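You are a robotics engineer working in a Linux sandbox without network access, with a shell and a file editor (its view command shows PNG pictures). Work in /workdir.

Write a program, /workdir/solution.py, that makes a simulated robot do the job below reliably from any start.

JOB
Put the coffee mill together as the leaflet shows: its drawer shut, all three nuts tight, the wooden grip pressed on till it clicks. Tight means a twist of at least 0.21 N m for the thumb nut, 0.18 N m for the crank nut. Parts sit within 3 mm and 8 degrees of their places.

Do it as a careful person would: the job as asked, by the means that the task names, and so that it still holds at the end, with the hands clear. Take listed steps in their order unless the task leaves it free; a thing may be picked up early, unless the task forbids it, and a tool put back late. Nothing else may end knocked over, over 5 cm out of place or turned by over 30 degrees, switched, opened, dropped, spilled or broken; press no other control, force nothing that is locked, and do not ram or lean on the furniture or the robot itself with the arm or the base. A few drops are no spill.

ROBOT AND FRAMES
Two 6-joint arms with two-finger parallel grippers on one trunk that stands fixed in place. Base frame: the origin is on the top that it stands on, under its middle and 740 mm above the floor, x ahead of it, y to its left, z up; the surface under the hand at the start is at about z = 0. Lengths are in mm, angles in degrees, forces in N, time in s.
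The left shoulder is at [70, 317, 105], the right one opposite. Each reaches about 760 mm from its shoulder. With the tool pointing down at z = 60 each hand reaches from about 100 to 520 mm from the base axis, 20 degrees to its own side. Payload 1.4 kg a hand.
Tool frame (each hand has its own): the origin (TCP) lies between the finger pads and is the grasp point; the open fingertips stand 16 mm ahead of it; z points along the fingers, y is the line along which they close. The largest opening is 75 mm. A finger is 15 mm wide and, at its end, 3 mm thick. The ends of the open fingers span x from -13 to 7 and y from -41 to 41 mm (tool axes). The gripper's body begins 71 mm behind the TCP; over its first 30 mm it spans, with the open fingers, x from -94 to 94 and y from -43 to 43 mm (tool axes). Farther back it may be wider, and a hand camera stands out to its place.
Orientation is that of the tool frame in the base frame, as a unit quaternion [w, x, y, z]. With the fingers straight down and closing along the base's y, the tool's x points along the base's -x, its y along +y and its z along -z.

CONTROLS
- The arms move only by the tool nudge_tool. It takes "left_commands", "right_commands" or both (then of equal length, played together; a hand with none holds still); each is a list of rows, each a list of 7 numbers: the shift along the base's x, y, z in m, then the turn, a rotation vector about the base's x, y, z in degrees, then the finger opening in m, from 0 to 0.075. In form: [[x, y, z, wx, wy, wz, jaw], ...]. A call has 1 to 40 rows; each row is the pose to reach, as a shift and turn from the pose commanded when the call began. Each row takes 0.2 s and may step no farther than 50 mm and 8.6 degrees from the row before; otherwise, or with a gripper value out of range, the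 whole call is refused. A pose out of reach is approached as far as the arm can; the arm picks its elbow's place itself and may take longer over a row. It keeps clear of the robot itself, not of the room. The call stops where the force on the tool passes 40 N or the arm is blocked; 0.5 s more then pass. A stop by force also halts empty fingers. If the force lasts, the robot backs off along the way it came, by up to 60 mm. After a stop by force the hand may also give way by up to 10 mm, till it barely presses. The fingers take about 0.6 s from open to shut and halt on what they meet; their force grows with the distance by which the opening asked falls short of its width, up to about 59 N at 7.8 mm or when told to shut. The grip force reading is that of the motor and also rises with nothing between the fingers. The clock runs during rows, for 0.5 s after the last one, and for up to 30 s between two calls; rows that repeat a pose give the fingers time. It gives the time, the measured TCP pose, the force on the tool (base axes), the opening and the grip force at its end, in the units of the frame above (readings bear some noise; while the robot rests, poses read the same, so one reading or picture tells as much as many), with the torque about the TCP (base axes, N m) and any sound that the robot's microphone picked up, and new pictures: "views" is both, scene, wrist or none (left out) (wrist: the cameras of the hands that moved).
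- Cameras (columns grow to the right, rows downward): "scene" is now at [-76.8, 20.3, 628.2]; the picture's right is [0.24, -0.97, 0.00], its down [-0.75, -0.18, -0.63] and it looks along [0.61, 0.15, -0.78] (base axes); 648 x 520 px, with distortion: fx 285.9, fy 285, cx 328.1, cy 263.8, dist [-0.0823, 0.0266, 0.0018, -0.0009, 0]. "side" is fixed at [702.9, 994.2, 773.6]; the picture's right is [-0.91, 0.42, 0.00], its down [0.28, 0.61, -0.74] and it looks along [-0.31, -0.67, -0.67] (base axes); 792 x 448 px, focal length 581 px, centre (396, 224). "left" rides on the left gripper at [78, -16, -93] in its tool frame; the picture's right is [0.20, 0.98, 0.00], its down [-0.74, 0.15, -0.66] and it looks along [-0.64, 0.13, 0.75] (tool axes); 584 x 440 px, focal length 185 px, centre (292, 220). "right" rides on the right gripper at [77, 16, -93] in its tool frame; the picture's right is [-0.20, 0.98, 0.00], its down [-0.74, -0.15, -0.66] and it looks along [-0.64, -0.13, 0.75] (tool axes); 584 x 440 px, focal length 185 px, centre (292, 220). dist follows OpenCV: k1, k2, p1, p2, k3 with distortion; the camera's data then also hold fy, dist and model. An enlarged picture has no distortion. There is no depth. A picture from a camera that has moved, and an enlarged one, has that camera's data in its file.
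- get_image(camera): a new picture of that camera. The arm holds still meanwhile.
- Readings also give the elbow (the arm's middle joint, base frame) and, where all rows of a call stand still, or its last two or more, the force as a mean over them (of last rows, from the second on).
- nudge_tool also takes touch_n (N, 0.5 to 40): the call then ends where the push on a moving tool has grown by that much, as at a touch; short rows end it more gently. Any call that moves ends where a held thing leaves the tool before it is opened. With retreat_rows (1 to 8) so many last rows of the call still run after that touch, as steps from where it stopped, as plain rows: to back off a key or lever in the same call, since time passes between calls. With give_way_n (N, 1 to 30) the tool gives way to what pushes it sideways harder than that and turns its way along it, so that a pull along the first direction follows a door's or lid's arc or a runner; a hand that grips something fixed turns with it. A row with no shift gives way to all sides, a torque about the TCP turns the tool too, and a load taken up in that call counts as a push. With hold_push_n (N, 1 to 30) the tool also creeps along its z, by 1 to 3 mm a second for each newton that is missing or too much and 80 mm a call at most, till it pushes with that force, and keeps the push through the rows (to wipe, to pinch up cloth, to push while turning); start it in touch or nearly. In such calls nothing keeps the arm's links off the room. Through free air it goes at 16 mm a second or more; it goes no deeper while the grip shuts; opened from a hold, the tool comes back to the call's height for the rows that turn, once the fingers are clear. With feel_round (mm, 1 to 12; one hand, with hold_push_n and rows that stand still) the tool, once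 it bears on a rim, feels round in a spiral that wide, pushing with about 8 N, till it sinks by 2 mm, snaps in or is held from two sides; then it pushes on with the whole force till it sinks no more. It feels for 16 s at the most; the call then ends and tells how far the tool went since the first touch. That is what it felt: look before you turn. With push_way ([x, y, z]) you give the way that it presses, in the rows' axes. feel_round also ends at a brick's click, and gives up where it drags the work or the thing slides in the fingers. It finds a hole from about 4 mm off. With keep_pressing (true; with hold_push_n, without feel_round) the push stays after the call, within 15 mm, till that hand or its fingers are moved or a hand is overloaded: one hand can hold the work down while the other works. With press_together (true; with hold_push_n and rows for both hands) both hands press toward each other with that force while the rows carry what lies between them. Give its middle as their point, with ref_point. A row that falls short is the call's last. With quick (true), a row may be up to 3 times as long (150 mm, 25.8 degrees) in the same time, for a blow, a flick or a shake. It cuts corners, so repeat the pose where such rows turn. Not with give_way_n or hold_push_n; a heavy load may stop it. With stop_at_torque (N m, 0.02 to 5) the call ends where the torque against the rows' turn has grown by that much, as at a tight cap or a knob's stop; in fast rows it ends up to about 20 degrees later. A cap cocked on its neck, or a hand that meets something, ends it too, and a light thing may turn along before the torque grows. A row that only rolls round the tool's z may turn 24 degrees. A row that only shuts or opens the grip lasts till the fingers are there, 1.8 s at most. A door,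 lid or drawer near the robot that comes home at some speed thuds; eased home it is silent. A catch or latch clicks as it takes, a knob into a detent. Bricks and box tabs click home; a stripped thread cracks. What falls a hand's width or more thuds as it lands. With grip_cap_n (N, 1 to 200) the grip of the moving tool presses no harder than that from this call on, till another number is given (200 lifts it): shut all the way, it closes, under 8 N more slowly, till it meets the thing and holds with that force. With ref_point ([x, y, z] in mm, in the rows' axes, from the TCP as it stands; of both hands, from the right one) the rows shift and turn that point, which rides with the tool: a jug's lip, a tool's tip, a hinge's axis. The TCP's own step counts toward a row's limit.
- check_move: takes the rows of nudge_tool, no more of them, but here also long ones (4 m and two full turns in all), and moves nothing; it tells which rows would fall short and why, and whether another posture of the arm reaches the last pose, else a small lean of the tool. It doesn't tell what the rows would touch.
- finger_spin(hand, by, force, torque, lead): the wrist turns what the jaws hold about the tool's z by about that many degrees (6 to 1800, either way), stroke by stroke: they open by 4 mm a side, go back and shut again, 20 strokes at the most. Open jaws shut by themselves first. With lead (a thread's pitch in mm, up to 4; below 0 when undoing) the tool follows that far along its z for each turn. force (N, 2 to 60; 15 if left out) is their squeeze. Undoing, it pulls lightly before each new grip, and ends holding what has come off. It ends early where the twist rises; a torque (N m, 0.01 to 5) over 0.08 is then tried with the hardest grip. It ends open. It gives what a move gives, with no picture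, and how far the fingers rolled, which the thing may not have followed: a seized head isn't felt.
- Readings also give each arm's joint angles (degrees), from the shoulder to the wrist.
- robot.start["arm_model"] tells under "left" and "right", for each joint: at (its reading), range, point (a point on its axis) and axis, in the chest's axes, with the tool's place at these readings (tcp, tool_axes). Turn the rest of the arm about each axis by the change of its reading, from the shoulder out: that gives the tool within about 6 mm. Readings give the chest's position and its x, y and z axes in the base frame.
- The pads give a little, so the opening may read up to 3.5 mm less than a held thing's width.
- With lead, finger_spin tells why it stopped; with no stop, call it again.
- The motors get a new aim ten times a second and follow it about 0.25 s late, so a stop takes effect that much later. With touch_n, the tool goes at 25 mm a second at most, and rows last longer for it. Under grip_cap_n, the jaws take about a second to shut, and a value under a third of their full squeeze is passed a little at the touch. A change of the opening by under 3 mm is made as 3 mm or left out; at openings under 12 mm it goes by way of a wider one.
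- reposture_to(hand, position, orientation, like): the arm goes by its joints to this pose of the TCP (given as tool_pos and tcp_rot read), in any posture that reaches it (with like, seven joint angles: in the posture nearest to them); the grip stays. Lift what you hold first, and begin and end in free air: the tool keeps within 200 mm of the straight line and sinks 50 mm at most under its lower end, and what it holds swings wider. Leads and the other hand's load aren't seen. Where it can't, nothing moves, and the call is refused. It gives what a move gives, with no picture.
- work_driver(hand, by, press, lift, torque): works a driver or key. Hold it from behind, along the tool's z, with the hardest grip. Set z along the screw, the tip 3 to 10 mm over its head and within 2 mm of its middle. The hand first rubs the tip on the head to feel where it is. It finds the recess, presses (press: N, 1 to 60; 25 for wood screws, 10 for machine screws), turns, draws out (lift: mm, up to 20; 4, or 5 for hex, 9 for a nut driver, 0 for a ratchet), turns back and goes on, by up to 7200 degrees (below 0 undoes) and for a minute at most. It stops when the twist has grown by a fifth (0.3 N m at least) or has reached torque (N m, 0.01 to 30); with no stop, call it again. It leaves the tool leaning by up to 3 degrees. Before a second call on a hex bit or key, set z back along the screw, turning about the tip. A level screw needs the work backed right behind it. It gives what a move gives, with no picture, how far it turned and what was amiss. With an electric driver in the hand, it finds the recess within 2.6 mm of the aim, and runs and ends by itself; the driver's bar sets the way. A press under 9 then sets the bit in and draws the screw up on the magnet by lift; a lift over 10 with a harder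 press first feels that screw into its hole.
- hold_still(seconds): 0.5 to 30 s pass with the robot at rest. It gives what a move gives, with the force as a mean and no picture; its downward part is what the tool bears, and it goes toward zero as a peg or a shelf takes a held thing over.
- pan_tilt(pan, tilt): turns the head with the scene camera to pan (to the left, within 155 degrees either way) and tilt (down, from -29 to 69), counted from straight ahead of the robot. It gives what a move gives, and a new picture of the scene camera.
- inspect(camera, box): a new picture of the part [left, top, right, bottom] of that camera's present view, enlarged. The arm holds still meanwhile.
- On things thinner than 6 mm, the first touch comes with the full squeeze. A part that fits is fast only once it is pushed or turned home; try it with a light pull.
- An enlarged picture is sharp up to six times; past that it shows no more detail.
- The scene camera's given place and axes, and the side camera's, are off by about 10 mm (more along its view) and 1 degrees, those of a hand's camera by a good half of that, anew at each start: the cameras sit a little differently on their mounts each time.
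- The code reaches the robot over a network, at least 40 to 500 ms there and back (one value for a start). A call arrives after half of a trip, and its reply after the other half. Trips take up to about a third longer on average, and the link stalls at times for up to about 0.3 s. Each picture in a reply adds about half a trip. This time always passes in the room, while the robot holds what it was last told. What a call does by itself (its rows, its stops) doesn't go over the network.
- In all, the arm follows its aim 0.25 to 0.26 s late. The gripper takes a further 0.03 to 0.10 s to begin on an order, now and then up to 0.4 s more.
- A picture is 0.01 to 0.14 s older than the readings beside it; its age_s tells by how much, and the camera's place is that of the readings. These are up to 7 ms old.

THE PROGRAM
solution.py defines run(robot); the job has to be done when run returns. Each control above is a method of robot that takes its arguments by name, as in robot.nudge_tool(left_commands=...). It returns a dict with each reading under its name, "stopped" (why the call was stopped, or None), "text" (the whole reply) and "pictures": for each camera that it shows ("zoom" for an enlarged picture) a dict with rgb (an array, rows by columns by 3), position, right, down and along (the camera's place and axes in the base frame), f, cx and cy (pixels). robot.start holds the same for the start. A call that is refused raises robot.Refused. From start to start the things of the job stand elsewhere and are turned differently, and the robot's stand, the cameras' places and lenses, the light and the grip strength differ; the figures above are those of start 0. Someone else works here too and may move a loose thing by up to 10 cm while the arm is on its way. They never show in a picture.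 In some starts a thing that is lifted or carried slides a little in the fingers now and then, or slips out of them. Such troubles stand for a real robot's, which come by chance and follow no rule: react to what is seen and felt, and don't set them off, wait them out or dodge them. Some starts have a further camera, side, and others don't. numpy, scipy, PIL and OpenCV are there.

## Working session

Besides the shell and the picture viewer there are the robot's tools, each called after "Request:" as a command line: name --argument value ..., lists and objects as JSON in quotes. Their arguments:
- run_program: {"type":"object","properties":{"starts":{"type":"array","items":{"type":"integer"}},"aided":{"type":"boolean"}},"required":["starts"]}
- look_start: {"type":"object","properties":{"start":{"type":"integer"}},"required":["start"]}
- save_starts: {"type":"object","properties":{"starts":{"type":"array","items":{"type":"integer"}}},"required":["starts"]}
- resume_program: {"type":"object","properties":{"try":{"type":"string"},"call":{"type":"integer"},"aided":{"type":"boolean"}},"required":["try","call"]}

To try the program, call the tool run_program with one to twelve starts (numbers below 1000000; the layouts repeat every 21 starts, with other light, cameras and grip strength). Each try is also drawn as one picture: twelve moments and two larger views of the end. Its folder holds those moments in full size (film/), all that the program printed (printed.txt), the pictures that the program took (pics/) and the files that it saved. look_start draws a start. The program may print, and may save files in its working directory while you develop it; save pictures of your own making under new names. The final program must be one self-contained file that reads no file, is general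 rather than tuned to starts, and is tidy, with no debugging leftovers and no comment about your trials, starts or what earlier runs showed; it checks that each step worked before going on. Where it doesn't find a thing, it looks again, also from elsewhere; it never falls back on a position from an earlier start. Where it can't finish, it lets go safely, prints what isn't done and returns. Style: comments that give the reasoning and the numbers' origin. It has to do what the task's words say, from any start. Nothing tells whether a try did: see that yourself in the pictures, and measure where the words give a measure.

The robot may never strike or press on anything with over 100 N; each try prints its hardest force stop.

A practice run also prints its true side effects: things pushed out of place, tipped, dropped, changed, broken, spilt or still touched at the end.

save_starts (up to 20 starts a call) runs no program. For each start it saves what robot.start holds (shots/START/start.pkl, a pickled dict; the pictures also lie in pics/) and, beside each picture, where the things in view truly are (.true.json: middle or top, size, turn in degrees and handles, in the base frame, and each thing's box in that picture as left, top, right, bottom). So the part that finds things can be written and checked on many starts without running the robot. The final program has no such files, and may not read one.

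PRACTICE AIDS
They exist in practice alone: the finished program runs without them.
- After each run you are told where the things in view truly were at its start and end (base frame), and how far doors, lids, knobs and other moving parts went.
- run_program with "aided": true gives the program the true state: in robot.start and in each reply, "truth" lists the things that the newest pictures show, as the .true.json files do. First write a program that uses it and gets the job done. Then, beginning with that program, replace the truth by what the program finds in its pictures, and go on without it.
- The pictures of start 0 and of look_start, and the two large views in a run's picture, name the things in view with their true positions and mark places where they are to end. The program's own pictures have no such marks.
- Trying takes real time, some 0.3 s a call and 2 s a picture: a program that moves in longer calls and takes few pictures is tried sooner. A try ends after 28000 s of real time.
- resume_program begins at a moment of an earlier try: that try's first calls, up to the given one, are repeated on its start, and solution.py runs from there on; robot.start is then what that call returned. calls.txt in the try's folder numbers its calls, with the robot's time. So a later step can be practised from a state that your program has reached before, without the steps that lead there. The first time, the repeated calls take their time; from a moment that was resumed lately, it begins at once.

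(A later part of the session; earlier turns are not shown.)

```bash
cd /workdir && cat src/g_rig.py src/h_bench.py
```

```text
# --------------------------------------------------------------------------------------
# The robot. Callers give and get true poses; the calibration turns them into readings.
# --------------------------------------------------------------------------------------

class Trouble(Exception):
    """A step didn't work as planned."""


class Arm:
    def __init__(self, side, rig):
        self.side, self.rig = side, rig
        self.q = self.read = self.aim = None                   # read joints and pose, commanded pose
        self.gap = self.twist = None                           # read opening, and torque about the vertical
        self.jaw = 75.0                                        # commanded opening
        self.held = self.hold = self.grasp = None              # the thing, its pose in the tool frame, how it was taken

    def take(self, reply):
        w, *xyz = reply[self.side + "_tcp_rot"]
        R = Rotation.from_quat([*xyz, w]).as_matrix()
        by_joints = forward(self.side, joints_from_reading(self.side, reply[self.side + "_joint angles"]))
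        # Both readings of the orientation are rounded, so their mean is better than either.
        self.read = pose(reply[self.side + "_tool_pos"], between(pose(R=R), by_joints, 0.5)[:3, :3])
        q = solve_arm(self.side, self.read)
        self.q = joints_from_reading(self.side, reply[self.side + "_joint angles"]) if q is None else q
        self.gap, self.twist = reply[self.side + "_finger_gap"], reply[self.side + "_torque"][2]
        if self.aim is None:
            self.aim = self.read

    @property
    def T(self):
        return self.rig.bearings.tool(self.side, self.q)

    @property
    def other(self):
        return self.rig.arms[SIDES[self.side == "left"]]

    @property
    def true_q(self):
        return self.q + self.rig.bearings.bend(self.side, self.q)

    @property
    def aimed(self):
        """The true pose that the present command stands for."""
        q = solve_arm(self.side, self.aim)
        return self.rig.bearings.tool(self.side, self.q if q is None else q)

    def command_for(self, T):
        q = solve_arm(self.side, T)
        if q is None:
            raise Trouble("a pose is out of reach")
        return forward(self.side, self.rig.bearings.reading_for(self.side, q))

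    def play(self, aims, jaws=None, pressing=False, **options):
        """Send commanded poses as rows, with an opening for each."""
        jaws = np.broadcast_to(self.jaw if jaws is None else jaws, len(aims))
        for first in range(0, len(aims), 40):
            part = list(zip(aims[first:first + 40], jaws[first:first + 40]))
            rows = [[float(v) for v in (*(A[:3, 3] - self.aim[:3, 3]) / 1000, *rotvec(A @ inv(self.aim)), np.clip(jaw, 0, 75) / 1000)]
                    for A, jaw in part]
            try:
                reply = self.rig.take(self.rig.robot.nudge_tool(**{self.side + "_commands": rows}, **options))
            except self.rig.robot.Refused as refusal:
                raise Trouble(f"a move was refused: {refusal}") from refusal
            self.aim, self.jaw = part[-1][0], float(part[-1][1])
            distance, angle = apart(self.aim, self.read)
            if reply["stopped"] or "out of reach" in reply["text"] and (distance > 70 or angle > 20 or not pressing and distance > 15):
                self.aim = self.read
                raise Trouble(reply["stopped"] or "the arm couldn't follow")
        return reply

    def glide(self, aims, pace=1.0, jaw=None, rest=0):
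        """Run through commanded poses, easing in and out. At pace 1 a row is 40 mm or 7.5 degrees."""
        aims = [self.aim] + list(aims)
        marks = np.cumsum([0] + [max(d / 40, a / 7.5, 1e-6) for d, a in map(apart, aims, aims[1:])]) / pace
        rows = []
        for start, end in itertools.pairwise(np.linspace(0, marks[-1], math.ceil(marks[-1] / 33) + 1)):
            count = math.ceil(end - start + min(2.0, 1.5 * (end - start)))
            speeds = np.minimum(1, np.minimum(np.arange(count) + 1, count - np.arange(count)) / 3)
            for mark in start + (end - start) * np.cumsum(speeds) / speeds.sum():
                k = min(max(np.searchsorted(marks, mark), 1), len(aims) - 1)
                rows.append(between(aims[k - 1], aims[k], (mark - marks[k - 1]) / (marks[k] - marks[k - 1])))
        return self.play(rows + rows[-1:] * rest, jaw)

    def line(self, *poses, speed=100, jaw=None, rest=0):
        """Straight lines through true poses, at up to `speed` mm/s."""
        return self.glide([self.command_for(T) for T in poses], speed / 200, jaw, rest)

    def follow(self, path, pace=1.0, jaw=None, rest=0):
        """Along a path of true joint angles."""
        dense = [a + (b - a) * share for a, b in itertools.pairwise(path)
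                 for share in np.linspace(0, 1, math.ceil(np.abs(b - a).max() / 4) + 2)[1:]]
        return self.glide([forward(self.side, self.rig.bearings.reading_for(self.side, q)) for q in dense], pace, jaw, rest)

    def trim(self, share=1.0):
        """Rows are relative, so a load's droop is made good by counting from where the hand is."""
        self.aim = between(self.aim, self.read, share)

    def grip(self, jaw, **options):
        return self.play([self.aim] * 2, jaw, **options)


class Rig:
    def __init__(self, robot):
        self.robot = robot
        self.arms = {side: Arm(side, self) for side in SIDES}
        self.take(robot.start)
        self.lenses = dict(robot.start["pictures"])
        self.bearings = Bearings({side: inv(self.arms[side].read) @ camera_pose(self.lenses[side]) for side in SIDES})

    def take(self, reply):
        for arm in self.arms.values():
            if arm.side + "_tool_pos" in reply:
                arm.take(reply)
        return reply

    def turn_head(self, pan, tilt):
        reply = self.take(self.robot.pan_tilt(pan=float(pan), tilt=float(np.clip(tilt, -29, 69))))
        self.lenses["scene"] = reply["pictures"]["scene"]

    def given(self, name):
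        return camera_pose(self.lenses["scene"]) if name == "scene" else self.arms[name].q.copy()

    def box_around(self, name, points):
        """The box of that camera's picture that holds these points, of the picture's own shape."""
        lens = self.lenses[name]
        size = vec(*lens["rgb"].shape[1::-1])
        if points is None:
            return [0, 0, *size]
        local = apply(inv(self.bearings.camera(name, self.given(name))), points)
        rays = np.clip(local[:, :2] / np.maximum(local[:, 2:], 10), -1.7, 1.7)
        k1, k2 = lens.get("dist", (0, 0))[:2]
        squares = (rays ** 2).sum(1, keepdims=True)
        at = rays * (1 + k1 * squares + k2 * squares ** 2) * lens["f"] + (lens["cx"], lens["cy"])
        low, high = np.clip(at.min(0), 0, size), np.clip(at.max(0), 0, size)
        half = size / 2 * np.clip(((high - low) / size).max(), 1 / 6, 1)      # sharp up to six times
        middle = np.clip((low + high) / 2, half, size - half)
        return [*(middle - half), *(middle + half)]

    def look(self, name, points=None, around=0.0):
        """A picture, enlarged to show these points with `around` mm to spare."""
        if points is not None:
            points = np.atleast_2d(points)
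            points = (points[::len(points) // 200 + 1, None] + around * np.vstack([np.eye(3), -np.eye(3)])).reshape(-1, 3)
        box = [float(v) for v in self.box_around(name, points)]
        picture = self.robot.inspect(camera=name, box=box)["pictures"]["zoom"]
        given = camera_pose(picture) if name == "scene" else self.given(name)
        view = View(picture, self.bearings.camera(name, given))
        view.name, view.given = name, given
        if name != "scene":
            view.hiders = [finger_mesh(self.arms[name].gap).at(inv(self.bearings.mount(name)))]
        return view

    def renew(self, view):
        """Bring a view's camera pose up to date with the calibration."""
        view.camera = self.bearings.camera(view.name, view.given)
        return view


# --------------------------------------------------------------------------------------
# The bench: where the things are, and looking at them with the hand cameras.
# --------------------------------------------------------------------------------------

class Thing:
    """A part. It lies loose on the table, is held by an arm, or sits in the case."""

    def __init__(self, kind, T, bench):
        self.kind, self.bench, self.lying = kind, bench, T
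        self.seat = self.holder = None          # its pose in the case's frame; the arm that holds it
        self.doubt = 5.0                        # how far off its place on the table may be

    def placed(self, x=None):
        """Its pose under a state of the calibration."""
        bearings = self.bench.bearings
        if self.holder:
            return bearings.tool(self.holder.side, self.holder.q, x) @ self.holder.hold
        if self.kind is CASE:
            return bearings.case(x)
        return self.lying if self.seat is None else bearings.case(x) @ self.seat

    T = property(placed)

    @property
    def middle(self):
        return apply(self.T, self.kind.middle)

    @property
    def loose(self):
        """Whether it may be picked up and put aside."""
        return self.seat is None and not self.holder and not self.in_block and self.kind not in (CASE, BLOCK, LEAFLET)

    @property
    def in_block(self):
        return self.kind is SPINDLE and self.seat is None and not self.holder and tilt_of(self.lying) < 20

    def blocks(self):
        if tilt_of(self.T) < 20:
            return placed_blocks(self.kind.blocks, flat(*self.T[:2, 3], yaw_of(self.T), self.T[2, 3]))
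        # Tipped over, it takes up the box that holds it.
        frame = flat(*self.middle[:2], heading(self.T[:3, 2]))
        points = apply(inv(frame) @ self.T, self.kind.mesh.points)
        return placed_blocks([slab(*np.c_[points.min(0), points.max(0)].ravel())], frame)


def levelled(kind, T, rough):
    """A fitted pose, turned about its middle till it lies as the rough one does."""
    about = apply(rough, kind.middle)
    if tilt_of(rough) > 60:
        turn = heading(T[:3, 2]) - heading(rough[:3, 2])
    else:
        turn = yaw_of(T) - yaw_of(rough) if kind.period else 0
    return shifted(turned(rough, turn * Z, about), apply(T, kind.middle) - about)


def on_the_table(view, kind, T, rough):
    """A fitted pose, levelled and moved along the line of sight till it is as low as the rough one."""
    eye, middle = view.camera[:3, 3], apply(T, kind.middle)
    return shifted(levelled(kind, T, rough), (middle - eye) * (apply(rough, kind.middle) - middle)[2] / (middle - eye)[2])


class Bench(Rig):
    def __init__(self, robot):
        super().__init__(robot)
        self.things = []
        self.table_tints = {name: table_tint(View(picture)) for name, picture in self.lenses.items()}
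        self.front_evidence = 0.0           # how much better the case has fitted than its mirror image

    def surroundings(self):
        """Blocks to keep out of, besides the things."""
        return []

    def the(self, kind):
        return next(thing for thing in self.things if thing.kind is kind)

    def arm_balls(self, side, q, gap):
        """A whole arm, more coarsely."""
        links, T = link_balls(side, q)
        hand = hand_balls(gap, self.bearings.mount(side)[:3, 3])[::-3]
        return np.vstack([links, np.c_[apply(T, hand[:, :3]), hand[:, 3] + 5]])

    def room(self, arm, skip=(), extra=()):
        other = arm.other
        blocks = [thing.blocks() for thing in self.things if thing not in skip and thing is not arm.held]
        return Room(arm.side, self.bearings.mount(arm.side)[:3, 3], blocks + list(extra),
                    self.arm_balls(other.side, other.true_q, other.gap), self.surroundings())

    def travel(self, arm, T, jaw=None, pace=1.0):
        """Go to a pose by a path that keeps clear of everything."""
        load = None
        if arm.held:
            load = balls_of(arm.held.kind)
            load[:, :3] = apply(arm.hold, load[:, :3])
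        goal = solve_arm(arm.side, T)
        path = None if goal is None else self.room(arm).path(arm.true_q, goal, arm.gap if jaw is None else max(arm.gap, jaw), load)
        if path is None:
            raise Trouble("there is no free path")
        arm.follow(path, pace, jaw, rest=1)

    def others_than(self, *things, near=None):
        """The meshes that may hide something near a point."""
        return [(other.kind.mesh, other.T) for other in self.things
                if other not in things and norm((other.middle - near)[:2]) < 140 + other.kind.radius]

    def look(self, name, points=None, around=0.0):
        return self.blank_arms(super().look(name, points, around))

    def blank_arms(self, view):
        for side, arm in self.arms.items():
            links, T = link_balls(side, arm.true_q)
            hand = hand_balls(arm.gap, self.bearings.mount(side)[:3, 3])
            hand[:, :3] = apply(T, hand[:, :3])
            for balls in (links[:5], links[4:6], links[5:10]) + (() if side == view.name else (links[9:], hand[:-8], hand[-8:])):
                fill(view.blind, view, (balls[:, None, :3] + balls[:, 3:, None] * SPHERE).reshape(-1, 3), grow=4)
        return view

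    def colours(self, view, without=()):
        """A view's colours, with the robot and the known things covered."""
        colours = Colours(view, self.table_tints[view.name])
        for mesh in view.hiders:
            fill(colours.covered, view, apply(view.camera, mesh.points), mesh.faces, 1.5)
        for mesh in FIXTURES:
            fill(colours.covered, view, mesh.points, grow=5)
        for thing in self.things:
            if thing not in without:
                self.cover(colours, thing)
        return colours

    @staticmethod
    def cover(colours, thing):
        mesh = thing.kind.mesh
        if thing.kind is LEAFLET:
            fill(colours.covered, colours.view, apply(thing.T, np.vstack([mesh.points, [(-210, 195, 0), (210, 195, 0)]])), grow=8)
        else:
            fill(colours.covered, colours.view, apply(thing.T, mesh.points), mesh.faces, 3.5)

    def spare(self, name, thing):
        """Millimetres to leave around a thing so that it is surely in an enlarged picture."""
        doubt = self.bearings.doubt(Viewpoint(name, self.given(name), self.bearings), thing.placed, thing.middle)
        return 4 + 3 * math.sqrt(np.trace(doubt[:3, :3]) / 3)

    def sight_case(self, name):
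        """Learn from a picture of the case. Gives the fit, or None."""
        case = self.the(CASE)
        view = self.look(name, apply(case.T, CASE.mesh.points), self.spare(name, case))
        others = self.others_than(case, near=case.middle)
        fit = self.bearings.learn(view, CASE.mesh, self.bearings.case, others, least=0.45)
        if fit and self.front_evidence < 0.5 and not any(thing.seat is not None for thing in self.things):
            # Only the plinth, the label and the drawer's opening tell its front from its back.
            both = [refine([view], CASE.mesh, fit.T @ flat(0, 0, turn), spread(0.5, 0.2), case.middle, others) for turn in (0, 180)]
            self.front_evidence += both[0].cover - both[1].cover
            if self.front_evidence < 0:
                self.bearings.x[Bearings.PLACE[2]] += 180
                self.front_evidence *= -1
        return fit

    def sight_fingers(self, arm):
        """Learn the camera's mount from a picture of the fingers."""
        tips = [(x, y * (arm.gap / 2 + 8), z) for x, z in ((0, 15), (0, -35), (-35, -30)) for y in (-1, 1)]
        view = self.look(arm.side, apply(arm.T, tips), 14)
        view.hiders = []
        return self.bearings.learn(view, finger_mesh(arm.gap), lambda x: self.bearings.tool(arm.side, view.given, x),
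                                   noise=spread(0.5, 0.3), least=0.6)

    def sight_loose(self, thing, name):
        """Fit a thing on the table about where it is thought to be. Gives the view and the fit, or None."""
        kind, T = thing.kind, thing.T
        view = self.look(name, apply(T, kind.mesh.points), self.spare(name, thing) + 2.5 * thing.doubt)
        colours, others = self.colours(view, [thing]), self.others_than(thing, near=thing.middle)
        blurred = self.bearings.doubt(view, thing.placed, thing.middle)

        def guesses():
            yield T, blurred + spread((thing.doubt, thing.doubt, 0.3), (0.2, 0.2, 1.5 * thing.doubt))
            # Failing that, its colours show where to begin.
            stance = pose(-T[:3, 3] * (1, 1, 0)) @ T
            for blob in colours.blobs()[:4] if thing.loose else ():
                if colours.area(kind.paint, blob) > 0.2 * kind.paint_area:
                    for _, guess in colours.guess(kind, stance, blob)[:2]:
                        yield guess, blurred / 4 + spread((2, 2, 1), (0.2, 0.2, 6))

        for guess, prior in guesses():
            fit = locate(view, kind.mesh, guess, prior, apply(guess, kind.middle), others, tries=4, restarts=6)
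            # The spindle is too thin to show a colour.
            if fit.cover > 0.4 and fit.strain < 5 and (kind is SPINDLE or colours.agreement(kind.mesh, fit.T)[0][0] > 0.3):
                return view, fit
        return None

    def sight_seated(self, thing, name, shift, turn):
        """Fit a part that is on the mill, allowing it so much play. Gives the fit, or None."""
        kind = thing.kind
        view = self.look(name, apply(thing.T, kind.mesh.points), 8 + 2.5 * np.max(shift))
        pivot = thing.T[:3, 3]
        prior = self.bearings.doubt(view, thing.placed, pivot) + spread(shift, turn, self.bearings.case())
        fit = locate(view, kind.mesh, thing.T, prior, pivot, self.others_than(thing, near=thing.middle), tries=4, restarts=6)
        return fit if fit.cover > 0.4 and fit.count > 40 and fit.strain < 5 else None

    def sight_held(self, arm, view=None, slip=1.0):
        """Measure how the thing sits in the fingers. The pads fix its sideways place, but it
        may have slid on them or turned about the line on which they close."""
        thing = arm.held
        view = view or self.look(arm.side, apply(thing.T, thing.kind.mesh.points), 4 + 4 * slip)
        prior = spread((0.15 * slip, 0.6, 1.5 * slip), (1.0, 3 * slip, 1.5), rz(heading(arm.T[:3, 1]) - 90))
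        fit = locate(view, thing.kind.mesh, thing.T, prior, apply(arm.T, (0, 0, 8)), self.others_than(thing, near=thing.middle),
                     tries=3, restarts=6)
        if fit.cover < 0.4:
            return None
        arm.hold = inv(arm.T) @ fit.T
        return fit
```

```bash
cd /workdir && cat src/i_survey.py src/j_grasps.py
```

```text
# --------------------------------------------------------------------------------------
# Finding the things.
# --------------------------------------------------------------------------------------

WANTED = (LEAFLET, CASE, BLOCK, DRAWER, HOPPER, CRANK, COVER, BURR, GRIND_RING, GRIP, THUMB_NUT, THUMB_NUT,
          CRANK_NUT, LOCK_RING, CONE, SLEEVE, WASHER)


def parked(side, azimuth):
    """Drawn back and up, over everything but the leaflet."""
    return pose(ARM_FOOT[side] * (1, 1, 0) + 190 * along(azimuth) + 270 * Z, tool_rot(azimuth, 45))


class Survey(Bench):
    def __init__(self, robot):
        super().__init__(robot)
        self.table = None           # the table's outline, as far as it has been seen
        self.refuted = []           # (kind, place) of finds that a closer look didn't bear out

    def missing(self):
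        kinds = list(WANTED)
        for thing in self.things:
            if thing.kind in kinds:
                kinds.remove(thing.kind)
        return kinds

    def surroundings(self):
        """The wall behind the leaflet, and a ceiling over whatever hasn't been found yet."""
        blocks = []
        missing = [kind for kind in self.missing() if kind is not LEAFLET]
        if missing:
            tallest = max(SPINDLE_IN_BLOCK + SPINDLE_LENGTH if kind is BLOCK else kind.height for kind in missing)
            blocks.append(placed_blocks([slab(-2000, 2000, -2000, 2000, 0, tallest)], np.eye(4)))
        if LEAFLET not in self.missing():
            T = self.the(LEAFLET).T
            edge = max(((self.table - T[:2, 3]) @ T[:2, 1]).max(), LEAFLET.blocks[0, 1] * 2)
            blocks.append(placed_blocks([slab(-2000, 2000, edge, edge + 500, 0, 2000)], T))
        return blocks

    def on_table(self, points):
        """How far inside the table's outline these points lie."""
        sides = np.roll(self.table, -1, 0) - self.table
        inward = np.c_[-sides[:, 1], sides[:, 0]] / np.linalg.norm(sides, axis=1, keepdims=True)
        return ((np.atleast_2d(points)[:, None, :2] - self.table) * inward).sum(2).min(1)

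    def trace_table(self, colours):
        rim = colours.view.on_level(colours.table_hull, 0)[:, :2]
        rim = np.vstack([rim] + ([] if self.table is None else [self.table]))
        self.table = cv2.convexHull(np.clip(rim, -2000, 2000).astype(np.float32))[:, 0].astype(float)

    def park(self, *arms, avoid=None):
        """Out of the scene camera's way, and clear of the balls to avoid: straight ahead, or as near to that as may be."""
        for arm in arms or self.arms.values():
            room, outward = self.room(arm), np.sign(ARM_FOOT[arm.side][1])

            def clearance(T):
                if avoid is None:
                    return min(room.at(T, 75), 35)
                return min(room.at(T, 75), 35, least_gap(self.arm_balls(arm.side, solve_arm(arm.side, T), 75), avoid) - 25)

            T = max((parked(arm.side, outward * azimuth) for azimuth in (5, 18, 32, -10, 48, 65, 85, 105)), key=clearance)
            if apart(T, arm.T)[0] > 15:
                self.travel(arm, T)

    @staticmethod
    def lay(thing, view, fit):
        """Take a thing's place from a fit. A camera's aim is good to 0.15 degrees on the head and
        0.6 on a hand, which tells the more the flatter it looks across the table."""
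        thing.lying = on_the_table(view, thing.kind, fit.T, thing.lying)
        sight = thing.middle - view.camera[:3, 3]
        thing.doubt = 2 + math.radians(0.15 if view.name == "scene" else 0.6) * (sight @ sight) / abs(sight[2])

    def identify(self, colours, blob, kinds, toppled=False):
        """Which of these kinds shows on this blob, by its colours and then by its edges. Gives the thing or None."""
        view, guesses = colours.view, []
        for kind in set(kinds):
            if colours.area(kind.paint, blob) > 0.2 * kind.paint_area:
                for stance in kind.stances[:None if toppled else 1]:
                    guesses += [(score, kind, T) for score, T in colours.guess(kind, stance, blob)[:3] if score > 0.25]
        guesses.sort(key=lambda guess: -guess[0])
        best, found = 1.15, None
        for score, kind, T in guesses[:6]:
            if score < guesses[0][0] - 0.25 or any(k is kind and norm(p - T[:3, 3]) < 12 for k, p in self.refuted):
                continue
            thing = Thing(kind, T, self)
            slide = 1.5 + kind.radius / 15
            prior = self.bearings.doubt(view, thing.placed, thing.middle) * 0.25 + spread((slide, slide, 0.3), (0.2, 0.2, 6))
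            fit = locate(view, kind.mesh, T, prior, thing.middle, self.others_than(near=thing.middle),
                         (0, -6, 6) if kind.radius > 40 and T[2, 2] > 0.9 else (0,), 3)
            score, shown = colours.agreement(kind.mesh, fit.T)
            self.note(kind, fit, score, shown)
            if fit.cover > 0.35 and score[0] > 0.4 and shown[0] > 0.35 and fit.cover + score[0] > best:
                # What is largely hidden is left for another camera.
                self.lay(thing, view, fit)
                best, found = fit.cover + score[0], thing if shown[0] > 0.65 else None
        return found

    def find_leaflet(self, colours):
        """It is too like the wall to be told by its colour, so its foot is looked for."""
        view, best, found = colours.view, 1.2, None
        bare = colours.like("table")
        for T in colours.straight_feet(420):
            fit = locate(view, LEAFLET.mesh, T, spread((12, 5, 8), (0.6, 0.6, 2), T), tries=3)
            # The fit may catch on the printed frame, so it only tells the place along the foot's line.
            T = shifted(T, T[:3, 0] * (T[:3, 0] @ (on_the_table(view, LEAFLET, fit.T, T) - T)[:3, 3]))
            # A strip of table lies before its foot; behind the board none shows.
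            front, face = (view.project(apply(T, [(x, y, z) for x in range(-200, 201, 10) for y, z in rows]))
                           for rows in ([(-20, 0)], [(10, 17), (35, 60), (70, 120), (130, 225)]))
            free = view.sample(front, 1 - colours.covered) * view.inside(front)
            score = (view.sample(front, bare) * free).sum() / (free.sum() + 3) - 3 * view.sample(face, bare).mean()
            self.note(LEAFLET, fit, [score], [free.mean()])
            if fit.cover > 0.45 and fit.cover + score > best:
                best, found = fit.cover + score, Thing(LEAFLET, T, self)
        if found:
            self.things.append(found)
            self.cover(colours, found)

    def note(self, *a):
        pass

    def adopt(self, thing):
        self.things.append(thing)
        if thing.kind is CASE:
            self.bearings.forget_case(thing.lying, 20, 3)
        if thing.kind is BLOCK and not any(other.kind is SPINDLE for other in self.things):
            self.things.append(Thing(SPINDLE, shifted(thing.T, SPINDLE_IN_BLOCK * Z), self))

    def search(self, name, kinds=WANTED, toppled=False):
        """Look for the missing ones of these kinds with a camera. Gives the wide picture's colours."""
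        wide = self.colours(self.look(name))
        if name == "scene":
            self.trace_table(wide)
        if LEAFLET in kinds and LEAFLET in self.missing():
            self.find_leaflet(wide)
        tried = []
        while True:
            wanted = [kind for kind in self.missing() if kind in kinds and kind is not LEAFLET]
            blobs = [(blob, wide.view.on_level(blob.mean(0), 0)) for blob in wide.blobs()] if wanted else []
            blobs = [(blob, p) for blob, p in blobs if all(norm(p - before) > 12 for before in tried)
                     and min(norm(p - foot) for foot in ARM_FOOT.values()) < 900 and norm(p - wide.view.camera[:3, 3]) < wide.view.f * 4.5
                     and any(wide.area(kind.paint, blob) > 0.1 * kind.paint_area for kind in wanted)]
            if not blobs or len(tried) > 40:
                return wide
            blob, p = blobs[0]
            tried.append(p)
            close = self.colours(self.look(name, wide.view.on_level(blob, 10), 25))
            for blob in close.blobs():
                # What touches the picture's edge gets a picture of its own.
                mine = close.view.inside(blob, 3).all() or norm(close.view.on_level(blob.mean(0), 0) - p) < 40
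                while mine and len(blob) > 30:
                    thing = self.identify(close, blob, [kind for kind in wanted if kind in self.missing()], toppled)
                    if not thing:
                        break
                    self.adopt(thing)
                    self.cover(wide, thing)
                    self.cover(close, thing)
                    blob = blob[close.covered[blob[:, 1], blob[:, 0]] == 0]

    def viewpoints(self, arm, target, distances):
        """Tool poses from which the hand camera sees a point above its fingers, nearest first."""
        room, eye = self.room(arm), self.bearings.mount(arm.side)[:3, 3]
        bearing = heading(target - ARM_FOOT[arm.side])
        for distance in distances:
            found = []
            for swing, down, skew in itertools.product((0, -35, 35, -70, 70), (30, 42, 54, 66, 78), (0, -25, 25)):
                R = tool_rot(bearing + swing + skew, 80 - down)
                T = pose(target - distance * rz(bearing + swing) @ ry(down)[:, 0] - R @ eye, R)
                if slack(arm.side, T) > 5 and room.at(T, 75) > 22:
                    ray = np.linspace(apply(T, eye), target, 40)[:-3]
                    if gaps_to(room.solids, np.c_[ray, np.zeros(len(ray))]).min() > 5:
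                        found.append(T)
            if found:
                yield found

    def calibrate(self, arm, count=5):
        """Sight the case from postures as unlike each other as may be."""
        target = apply(self.the(CASE).T, (0, 0, 92))
        rings = self.viewpoints(arm, target, (210, 270, 340, 420, 510, 610, 720))
        poses = [T for ring_ in itertools.islice(rings, 2) for T in ring_]
        joints = np.array([solve_arm(arm.side, T) for T in poses]).reshape(-1, 6) * (1, 1, 1, 1, 1, 0.6)
        done, unlike = 0, -np.abs(joints - np.median(joints, 0)).sum(1) if poses else []
        for attempt in range(min(len(poses), count + 4)):
            k = int(np.argmax(unlike))
            distances = np.linalg.norm(joints - joints[k], axis=1)
            unlike = np.minimum(unlike, distances) if attempt else distances
            try:
                self.travel(arm, poses[k])
            except Trouble:
                continue
            done += self.sight_case(arm.side) is not None
            if done == count:
                break
        if done < 2:
            raise Trouble(f"the {arm.side} hand's camera can't make out the case")

    def go_and_see(self, target, distances):
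        """Bring a hand camera to where it sees a point, steeply and from near by. Gives that arm, or None."""
        options = [(norm(T[:3, 3] - target) + 200 * abs(T[2, 2] + 0.9), arm, T) for arm in self.arms.values()
                   if not arm.held for T in next(self.viewpoints(arm, target, distances), [])]
        for _, arm, T in sorted(options, key=lambda option: option[0])[:3]:
            try:
                self.travel(arm, T)
                return arm
            except Trouble:
                continue
        return None

    def find_all(self, toppled=False):
        """Search till nothing is missing: with the scene camera, then with the hands behind whatever hid the table from it."""
        ticks = np.arange(-900, 900, 25.0)
        cells = np.array([(x, y, 8) for x in ticks for y in ticks])
        reach = np.min([np.linalg.norm(cells - foot, axis=1) for foot in ARM_FOOT.values()], 0)
        cells = cells[(reach < 800) & (reach > 90) & (self.on_table(cells) > 10)]
        cells = cells[gaps_to(self.room(self.arms["left"]).solids, np.c_[cells, np.full(len(cells), 8)]).min(1) > 0]
        # The parts were laid out around the case, so the cells near it are the likeliest.
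        unseen = np.exp(-np.linalg.norm(cells - self.the(CASE).middle, axis=1) / 250)

        def sweep(name):
            wide = self.search(name, toppled=toppled)
            at = wide.view.project(cells)
            near = wide.view.inside(at) & (wide.view.local(cells)[:, 2] > 20) & (np.linalg.norm(wide.view.local(cells), axis=1) < wide.view.f * 4)
            # A blob that wasn't recognised stays worth another look.
            unseen[near] *= 1 - 0.9 * wide.view.sample(at[near], wide.like("table") * (1 - wide.covered))

        sweep("scene")
        for _ in range(16):
            if not self.missing():
                break
            nearness = np.exp(-(np.linalg.norm(cells[:, None] - cells, axis=2) / 50) ** 2).astype(np.float32)
            k = int(np.argmax(unseen * (nearness @ unseen)))
            unseen *= 1 - 0.6 * nearness[k]
            arm = self.go_and_see(cells[k], (260, 340, 430, 530))
            if arm:
                sweep(arm.side)
                if self.missing():
                    self.park(arm)
                    sweep("scene")
        if self.missing():
            raise Trouble("not found: " + ", ".join(kind.name for kind in self.missing()))
        # What was only glimpsed from afar gets a closer look.
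        for thing in self.things:
            if thing.doubt > 9 and thing.seat is None and thing.kind is not CASE:
                arm = self.go_and_see(thing.middle, (220, 280, 340))
                seen = arm and self.sight_loose(thing, arm.side)
                if seen:
                    self.lay(thing, *seen)
                thing.doubt = min(thing.doubt, 9)

    def forget(self, thing):
        """The spindle is found by its block, so the two are forgotten together."""
        pair = (BLOCK, SPINDLE) if thing.kind in (BLOCK, SPINDLE) and self.the(SPINDLE).in_block else ()
        self.things = [other for other in self.things if other is not thing and other.kind not in pair]

    def find_case(self, name):
        """Sight the case, which may have been nudged or even moved."""
        for shift, turn in ((0.3, 0.2), (4, 3), (35, 10)):
            before = self.bearings.P.copy()
            self.bearings.loosen_case(shift, turn)
            if self.sight_case(name):
                return True
            self.bearings.P = before
        return False

    def check_things(self):
        """Someone else works here too: see that no bare table shows where a thing was, and find what has gone."""
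        view = self.look("scene")
        bare = Colours(view, self.table_tints["scene"]).like("table")
        for thing in [thing for thing in self.things if thing.loose or thing.kind in (CASE, BLOCK)]:
            points, paints, shown = patches(view, thing.kind.mesh, thing.T, self.others_than(thing, near=thing.middle), 80)
            at = view.project(apply(thing.T, points[shown & (paints != "mirror")]))
            at = at[view.sample(at, view.blind) == 0]
            if len(at) < 12 or view.sample(at, bare).mean() < (0.1 if thing.kind is CASE else 0.25 if thing.kind.radius > 25 else 0.5):
                continue
            if thing.kind is CASE:
                self.find_case("scene")
                continue
            seen = thing.loose and self.sight_loose(thing, "scene")
            if seen:
                self.lay(thing, *seen)
            else:
                self.forget(thing)
        if self.missing():
            self.search("scene", toppled=True)
        if self.missing():
            self.park()
            self.find_all(toppled=True)

    def survey(self):
        for arm in self.arms.values():
            arm.line(shifted(arm.T, 20 * Z))
            arm.follow([arm.true_q, solve_arm(arm.side, parked(arm.side, arm.q[0]))], rest=1)
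            for jaw in (45, 75):
                arm.grip(jaw)
                self.sight_fingers(arm)
        self.search("scene", (LEAFLET, CASE))
        if LEAFLET in self.missing():
            raise Trouble("the leaflet isn't in sight")
        self.park()
        self.search("scene", (CASE, BLOCK))
        if CASE in self.missing():
            raise Trouble("the case isn't in sight")
        self.sight_case("scene")
        for arm in sorted(self.arms.values(), key=lambda arm: norm(ARM_FOOT[arm.side] - self.the(CASE).middle)):
            self.calibrate(arm)
            self.park(arm)
        # The scene camera's place is better known now, so what it saw is looked at anew.
        self.sight_case("scene")
        leaflet = self.the(LEAFLET)
        self.things, self.table = [self.the(CASE)], None
        self.search("scene", (LEAFLET,))
        if LEAFLET in self.missing():
            self.things.append(leaflet)
        self.find_all()


# --------------------------------------------------------------------------------------
# How each part can be gripped, and how it goes on.
# --------------------------------------------------------------------------------------

class Grasp:
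    """The tool's pose in a part's frame, the width between the pads, and how much it is disliked."""

    def __init__(self, width, tool, cost=0.0, opening=None):
        self.width, self.tool, self.cost = width, tool, cost
        self.opening = min(75.0, width + 16) if opening is None else opening


def pinch(width, low, depth, lean, facing=0.0, point=(0, 0), cost=0.0):
    """The fingertips go down to `low`; the pads bear on `depth` mm above that, over `point`."""
    R = tool_rot(facing, lean)
    # The pad's middle line runs 19 degrees off the tool's z, and the tip is 11 mm wide.
    beyond = min(depth / 2 * math.tan(math.radians(lean - 19)), 10)
    tip = vec(*point, low + 5.5 * abs(math.sin(math.radians(lean)))) + beyond * along(facing)
    return Grasp(width, pose(tip - R @ FINGER_TIP, R), cost + 2 * (lean < 0) + max(lean - 45, 0) / 10)


def pinch_at(width, point, lean, facing=0.0, cost=0.0):
    """A point is taken in the middle of the pads, 7 mm from their tips."""
    R = tool_rot(facing, lean)
    return Grasp(width, pose(point - R @ (-2, 0, FINGER_TIP[2] - 7), R), cost)


def clear_of(kind, grasps):
    """The grasps in which nothing but the pads touches the part."""
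    blocks = placed_blocks(kind.blocks, np.eye(4))

    def clear(grasp, gap):
        balls = hand_balls(gap, vec(78, 0, -93))
        return gaps_to(blocks, np.c_[apply(grasp.tool, balls[:, :3]), balls[:, 3]]).min() > 0.3

    return [grasp for grasp in grasps if clear(grasp, grasp.width + 2) and clear(grasp, grasp.opening)]


# Above the spindle the arm needs a lean of 35 or more. Past 48 the camera meets the table,
# unless the fingertips stay higher. Much lean also reaches farthest.
LEANS = (-25, 0, 15, 28, 35, 41, 47)
ROUND = range(0, 360, 15)
GRASPS = {kind: [pinch(*numbers, lean) for lean in LEANS] for kind, numbers in (
    (WASHER, (19, 1.5, 6)), (CONE, (24, 1.5, 4)), (SLEEVE, (18, 8, 14)), (THUMB_NUT, (28.8, 5, 8)), (COVER, (58, 8.5, 7)),
    (GRIND_RING, (37, 2, 9)), (LOCK_RING, (26, 1.5, 6)), (CRANK_NUT, (27.4, 4, 10)), (BURR, (35.4, 10, 10)))}
GRASPS[COVER].append(pinch(58, 10, 4, 50, cost=2))
GRASPS[BURR].append(pinch(35.4, 13, 6, 51, cost=2))
GRASPS[SPINDLE] = [pinch(6, low, 25, lean, cost=abs(lean - 25) / 10) for low in (52, 72) for lean in (-10, 10, 25, 40, 55, 70)]
GRASPS[HOPPER] = clear_of(HOPPER, [pinch(57, low, depth, lean, facing, cost=cost) for facing in range(0, 180, 15) for low, depth, leans, cost in (
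    (25, 20, (15, 35, 45, 54), 0), (35, 20, (0, 45, 59), 1), (46, 9, (64,), 3)) for lean in leans])
GRASPS[CRANK] = clear_of(CRANK, [pinch(14, 1.5, 8, lean, facing, (32, 0)) for facing in (0, 180) for lean in LEANS]
                         + [pinch(23.8, 2.5, 10, lean, facing, cost=3) for facing in ROUND for lean in (0, 35, 46)]
                         + [pinch(8, 13, 12, lean, facing, (CRANK_THROW, 0), 9) for facing in ROUND for lean in (20, 50)])
# The grip lies on its side, so the lean on the mill is that on the table and 85 more.
GRASPS[GRIP] = ([pinch_at(24, (0, 0, 10), lean) for lean in (55, 65, 75, 85, 100, 115, 130)]
                + [pinch_at(24, (0, 0, 10), -lean, 180) for lean in (50, 65, 80, 95, 115)])
# The drawer goes in held across its box or by its front; for reach alone it may be taken farther back.
DRAWER_PUTS = clear_of(DRAWER, [pinch(52, 18, 15, lean, facing, (0, y), y / 10) for lean in (-20, 0, 20, 35, 45, 52)
                                for facing in (90, 270) for y in (14, 24, 34, 46)]
                       + [pinch(7, 36.5, 6, lean, facing, (0, -3.5), 2) for lean in (-15, 0, 15, 30, 45, 57) for facing in (0, 180)])
GRASPS[DRAWER] = DRAWER_PUTS + clear_of(DRAWER, [pinch(52, 24, 10, lean, facing, (0, y), 7) for lean in (45, 55) for facing in (90, 270) for y in (60, 82)])
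# It is shut by the knob: pinched, or else pushed with the side of the shut fingers.
DRAWER_SHUTS = (clear_of(DRAWER, [pinch(17.8, 18, 8, lean, facing, (0, -24)) for lean in (-25, -12, 0, 15, 40, 52) for facing in (90, 270)])
                + [Grasp(0, pinch(0, 17, 10, lean, facing, (0, -33.5)).tool, 6, 0) for lean in (-15, 0, 20, 35, 48) for facing in (0, 180)])
# The case can't be lifted. It is slid, pinched between the burr's recess and the top's edge.
CASE_GRASPS = ([pinch(41.2, 82.5, 6, lean, facing, (0, y)) for lean in (0, 15, 30, 42) for facing in (0, 180) for y in (-39.2, 39.2)]
               + [pinch(60, 82.5, 6, lean, facing, (x, 0), 4) for lean in (0, 15, 30) for facing in (90, 270) for x in (-48, 48)])
# In the crank's frame: holding its pin, turning it by the grip, and squeezing the grip on against its underside.
PIN_GRASPS = [pinch_at(8, (CRANK_THROW, 0, 23), lean, facing) for lean in (50, 70, 90) for facing in ROUND]
KNOB_GRASPS = [pinch_at(27, (CRANK_THROW, 0, 34), lean, facing) for lean in (50, 70, 90) for facing in ROUND]
SQUEEZES = [Grasp(48, pose((CRANK_THROW, 0, 26), tool_rot(facing, 90) @ rz(roll)) @ pose((3, 0, -3)), opening=75) for facing in ROUND for roll in (-90, 90)]
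# Holes by which a thing out of reach can be raked in: their middles and radii.
HOOKS = {kind: [((0, 0, kind.height), 4.8)] for kind in (WASHER, THUMB_NUT, COVER, GRIND_RING, LOCK_RING)}
HOOKS.update({BURR: [((0, 0, BURR.height), 13.9)], CRANK: [((0, 0, 13.6), 4)], HOPPER: [((x, 0, 5.2), 4.9) for x in (-STUD_OUT, STUD_OUT)]})


def likes(kind, T=None):
    """The turns about its own axis that leave a part as it was; none count while it lies on its side."""
    lying = T is not None and 45 < tilt_of(T) < 135
    return [pose(R=rz(turn)) for turn in ([0] if lying else range(0, 360, kind.period or 15))]


def backed_off(T, distance):
    """The pose from which the tool comes in: between straight above and straight behind."""
    return shifted(T, distance * unit(2 * Z - T[:3, 2]))


class Fitting:
    """How a part goes on; all heights are those of its bottom. It ends at `seat`, may catch at the
    `gates` unless it is within `capture` mm, and is let go at `release`. Where its turn matters,
    a miss is also answered with the `twists`."""

    def __init__(self, seat, gates, capture, release=None, twists=(0,), hover=None):
        self.seat, self.gates, self.capture, self.twists = seat, gates, capture, twists
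        self.release = seat if release is None else release
        self.hover = gates[0] + 12 if hover is None else hover


SPINDLE_TOP, SQUARE_END = SPINDLE_FOOT + SPINDLE_LENGTH, SPINDLE_FOOT + SQUARE_TOP
DRAWER_SEAT = pose((0, -54.9, 14))
# The first three rings slide the last of their way, since the hand can't follow them down the spindle.
FITTINGS = {BURR: Fitting(HEX_FLOOR, [CASE_TOP], 1.3, twists=(0, 0, 3, -3)),
            SPINDLE: Fitting(SPINDLE_FOOT, [HEX_FLOOR], 1.3, hover=114),
            WASHER: Fitting(85, [SPINDLE_TOP, SQUARE_END], 3, 140),
            CONE: Fitting(93, [SPINDLE_TOP, SQUARE_END], 3, 140),
            SLEEVE: Fitting(115, [SPINDLE_TOP, SQUARE_END], 3, 135),
            HOPPER: Fitting(CASE_TOP, [STUD_TOP], 1.6, twists=(0, 0, 1.5, -1.5), hover=SPINDLE_TOP + 8),
            THUMB_NUT: Fitting(94.6, [STUD_TOP], 1.5, 102.3),
            COVER: Fitting(142, [SPINDLE_TOP, SQUARE_END, 147.3], 2.5),
            GRIND_RING: Fitting(158, [SPINDLE_TOP, SQUARE_END], 3, 159.5),
            LOCK_RING: Fitting(170, [SPINDLE_TOP, SQUARE_END], 3, 171.5),
            CRANK: Fitting(178, [SPINDLE_TOP, SQUARE_END], 1.2, twists=(0, 0, 14, -14, 30, -30)),
            CRANK_NUT: Fitting(191.4, [SPINDLE_TOP], 1.5, 198),
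            GRIP: Fitting(188, [206], 1.4, 194)}


def seat_of(kind, crank=0.0, stud=0.0):
    """A part's place in the case's frame, when the crank points that way."""
    if kind is DRAWER:
        return DRAWER_SEAT
    T = flat(stud, 0, crank if kind in (CRANK, GRIP) else 0, FITTINGS[kind].seat)
    return T @ pose((CRANK_THROW, 0, 0)) if kind is GRIP else T


def mill_blocks(C, before, crank=0.0):
    """The case at C with the parts that go on before this one. The thumb nuts hide beside the hopper."""
    kinds = itertools.takewhile(lambda kind: kind is not before, [DRAWER, *FITTINGS])
    return [placed_blocks(CASE.blocks, C)] + [placed_blocks(kind.blocks, C @ seat_of(kind, crank)) for kind in kinds if kind is not THUMB_NUT]
```

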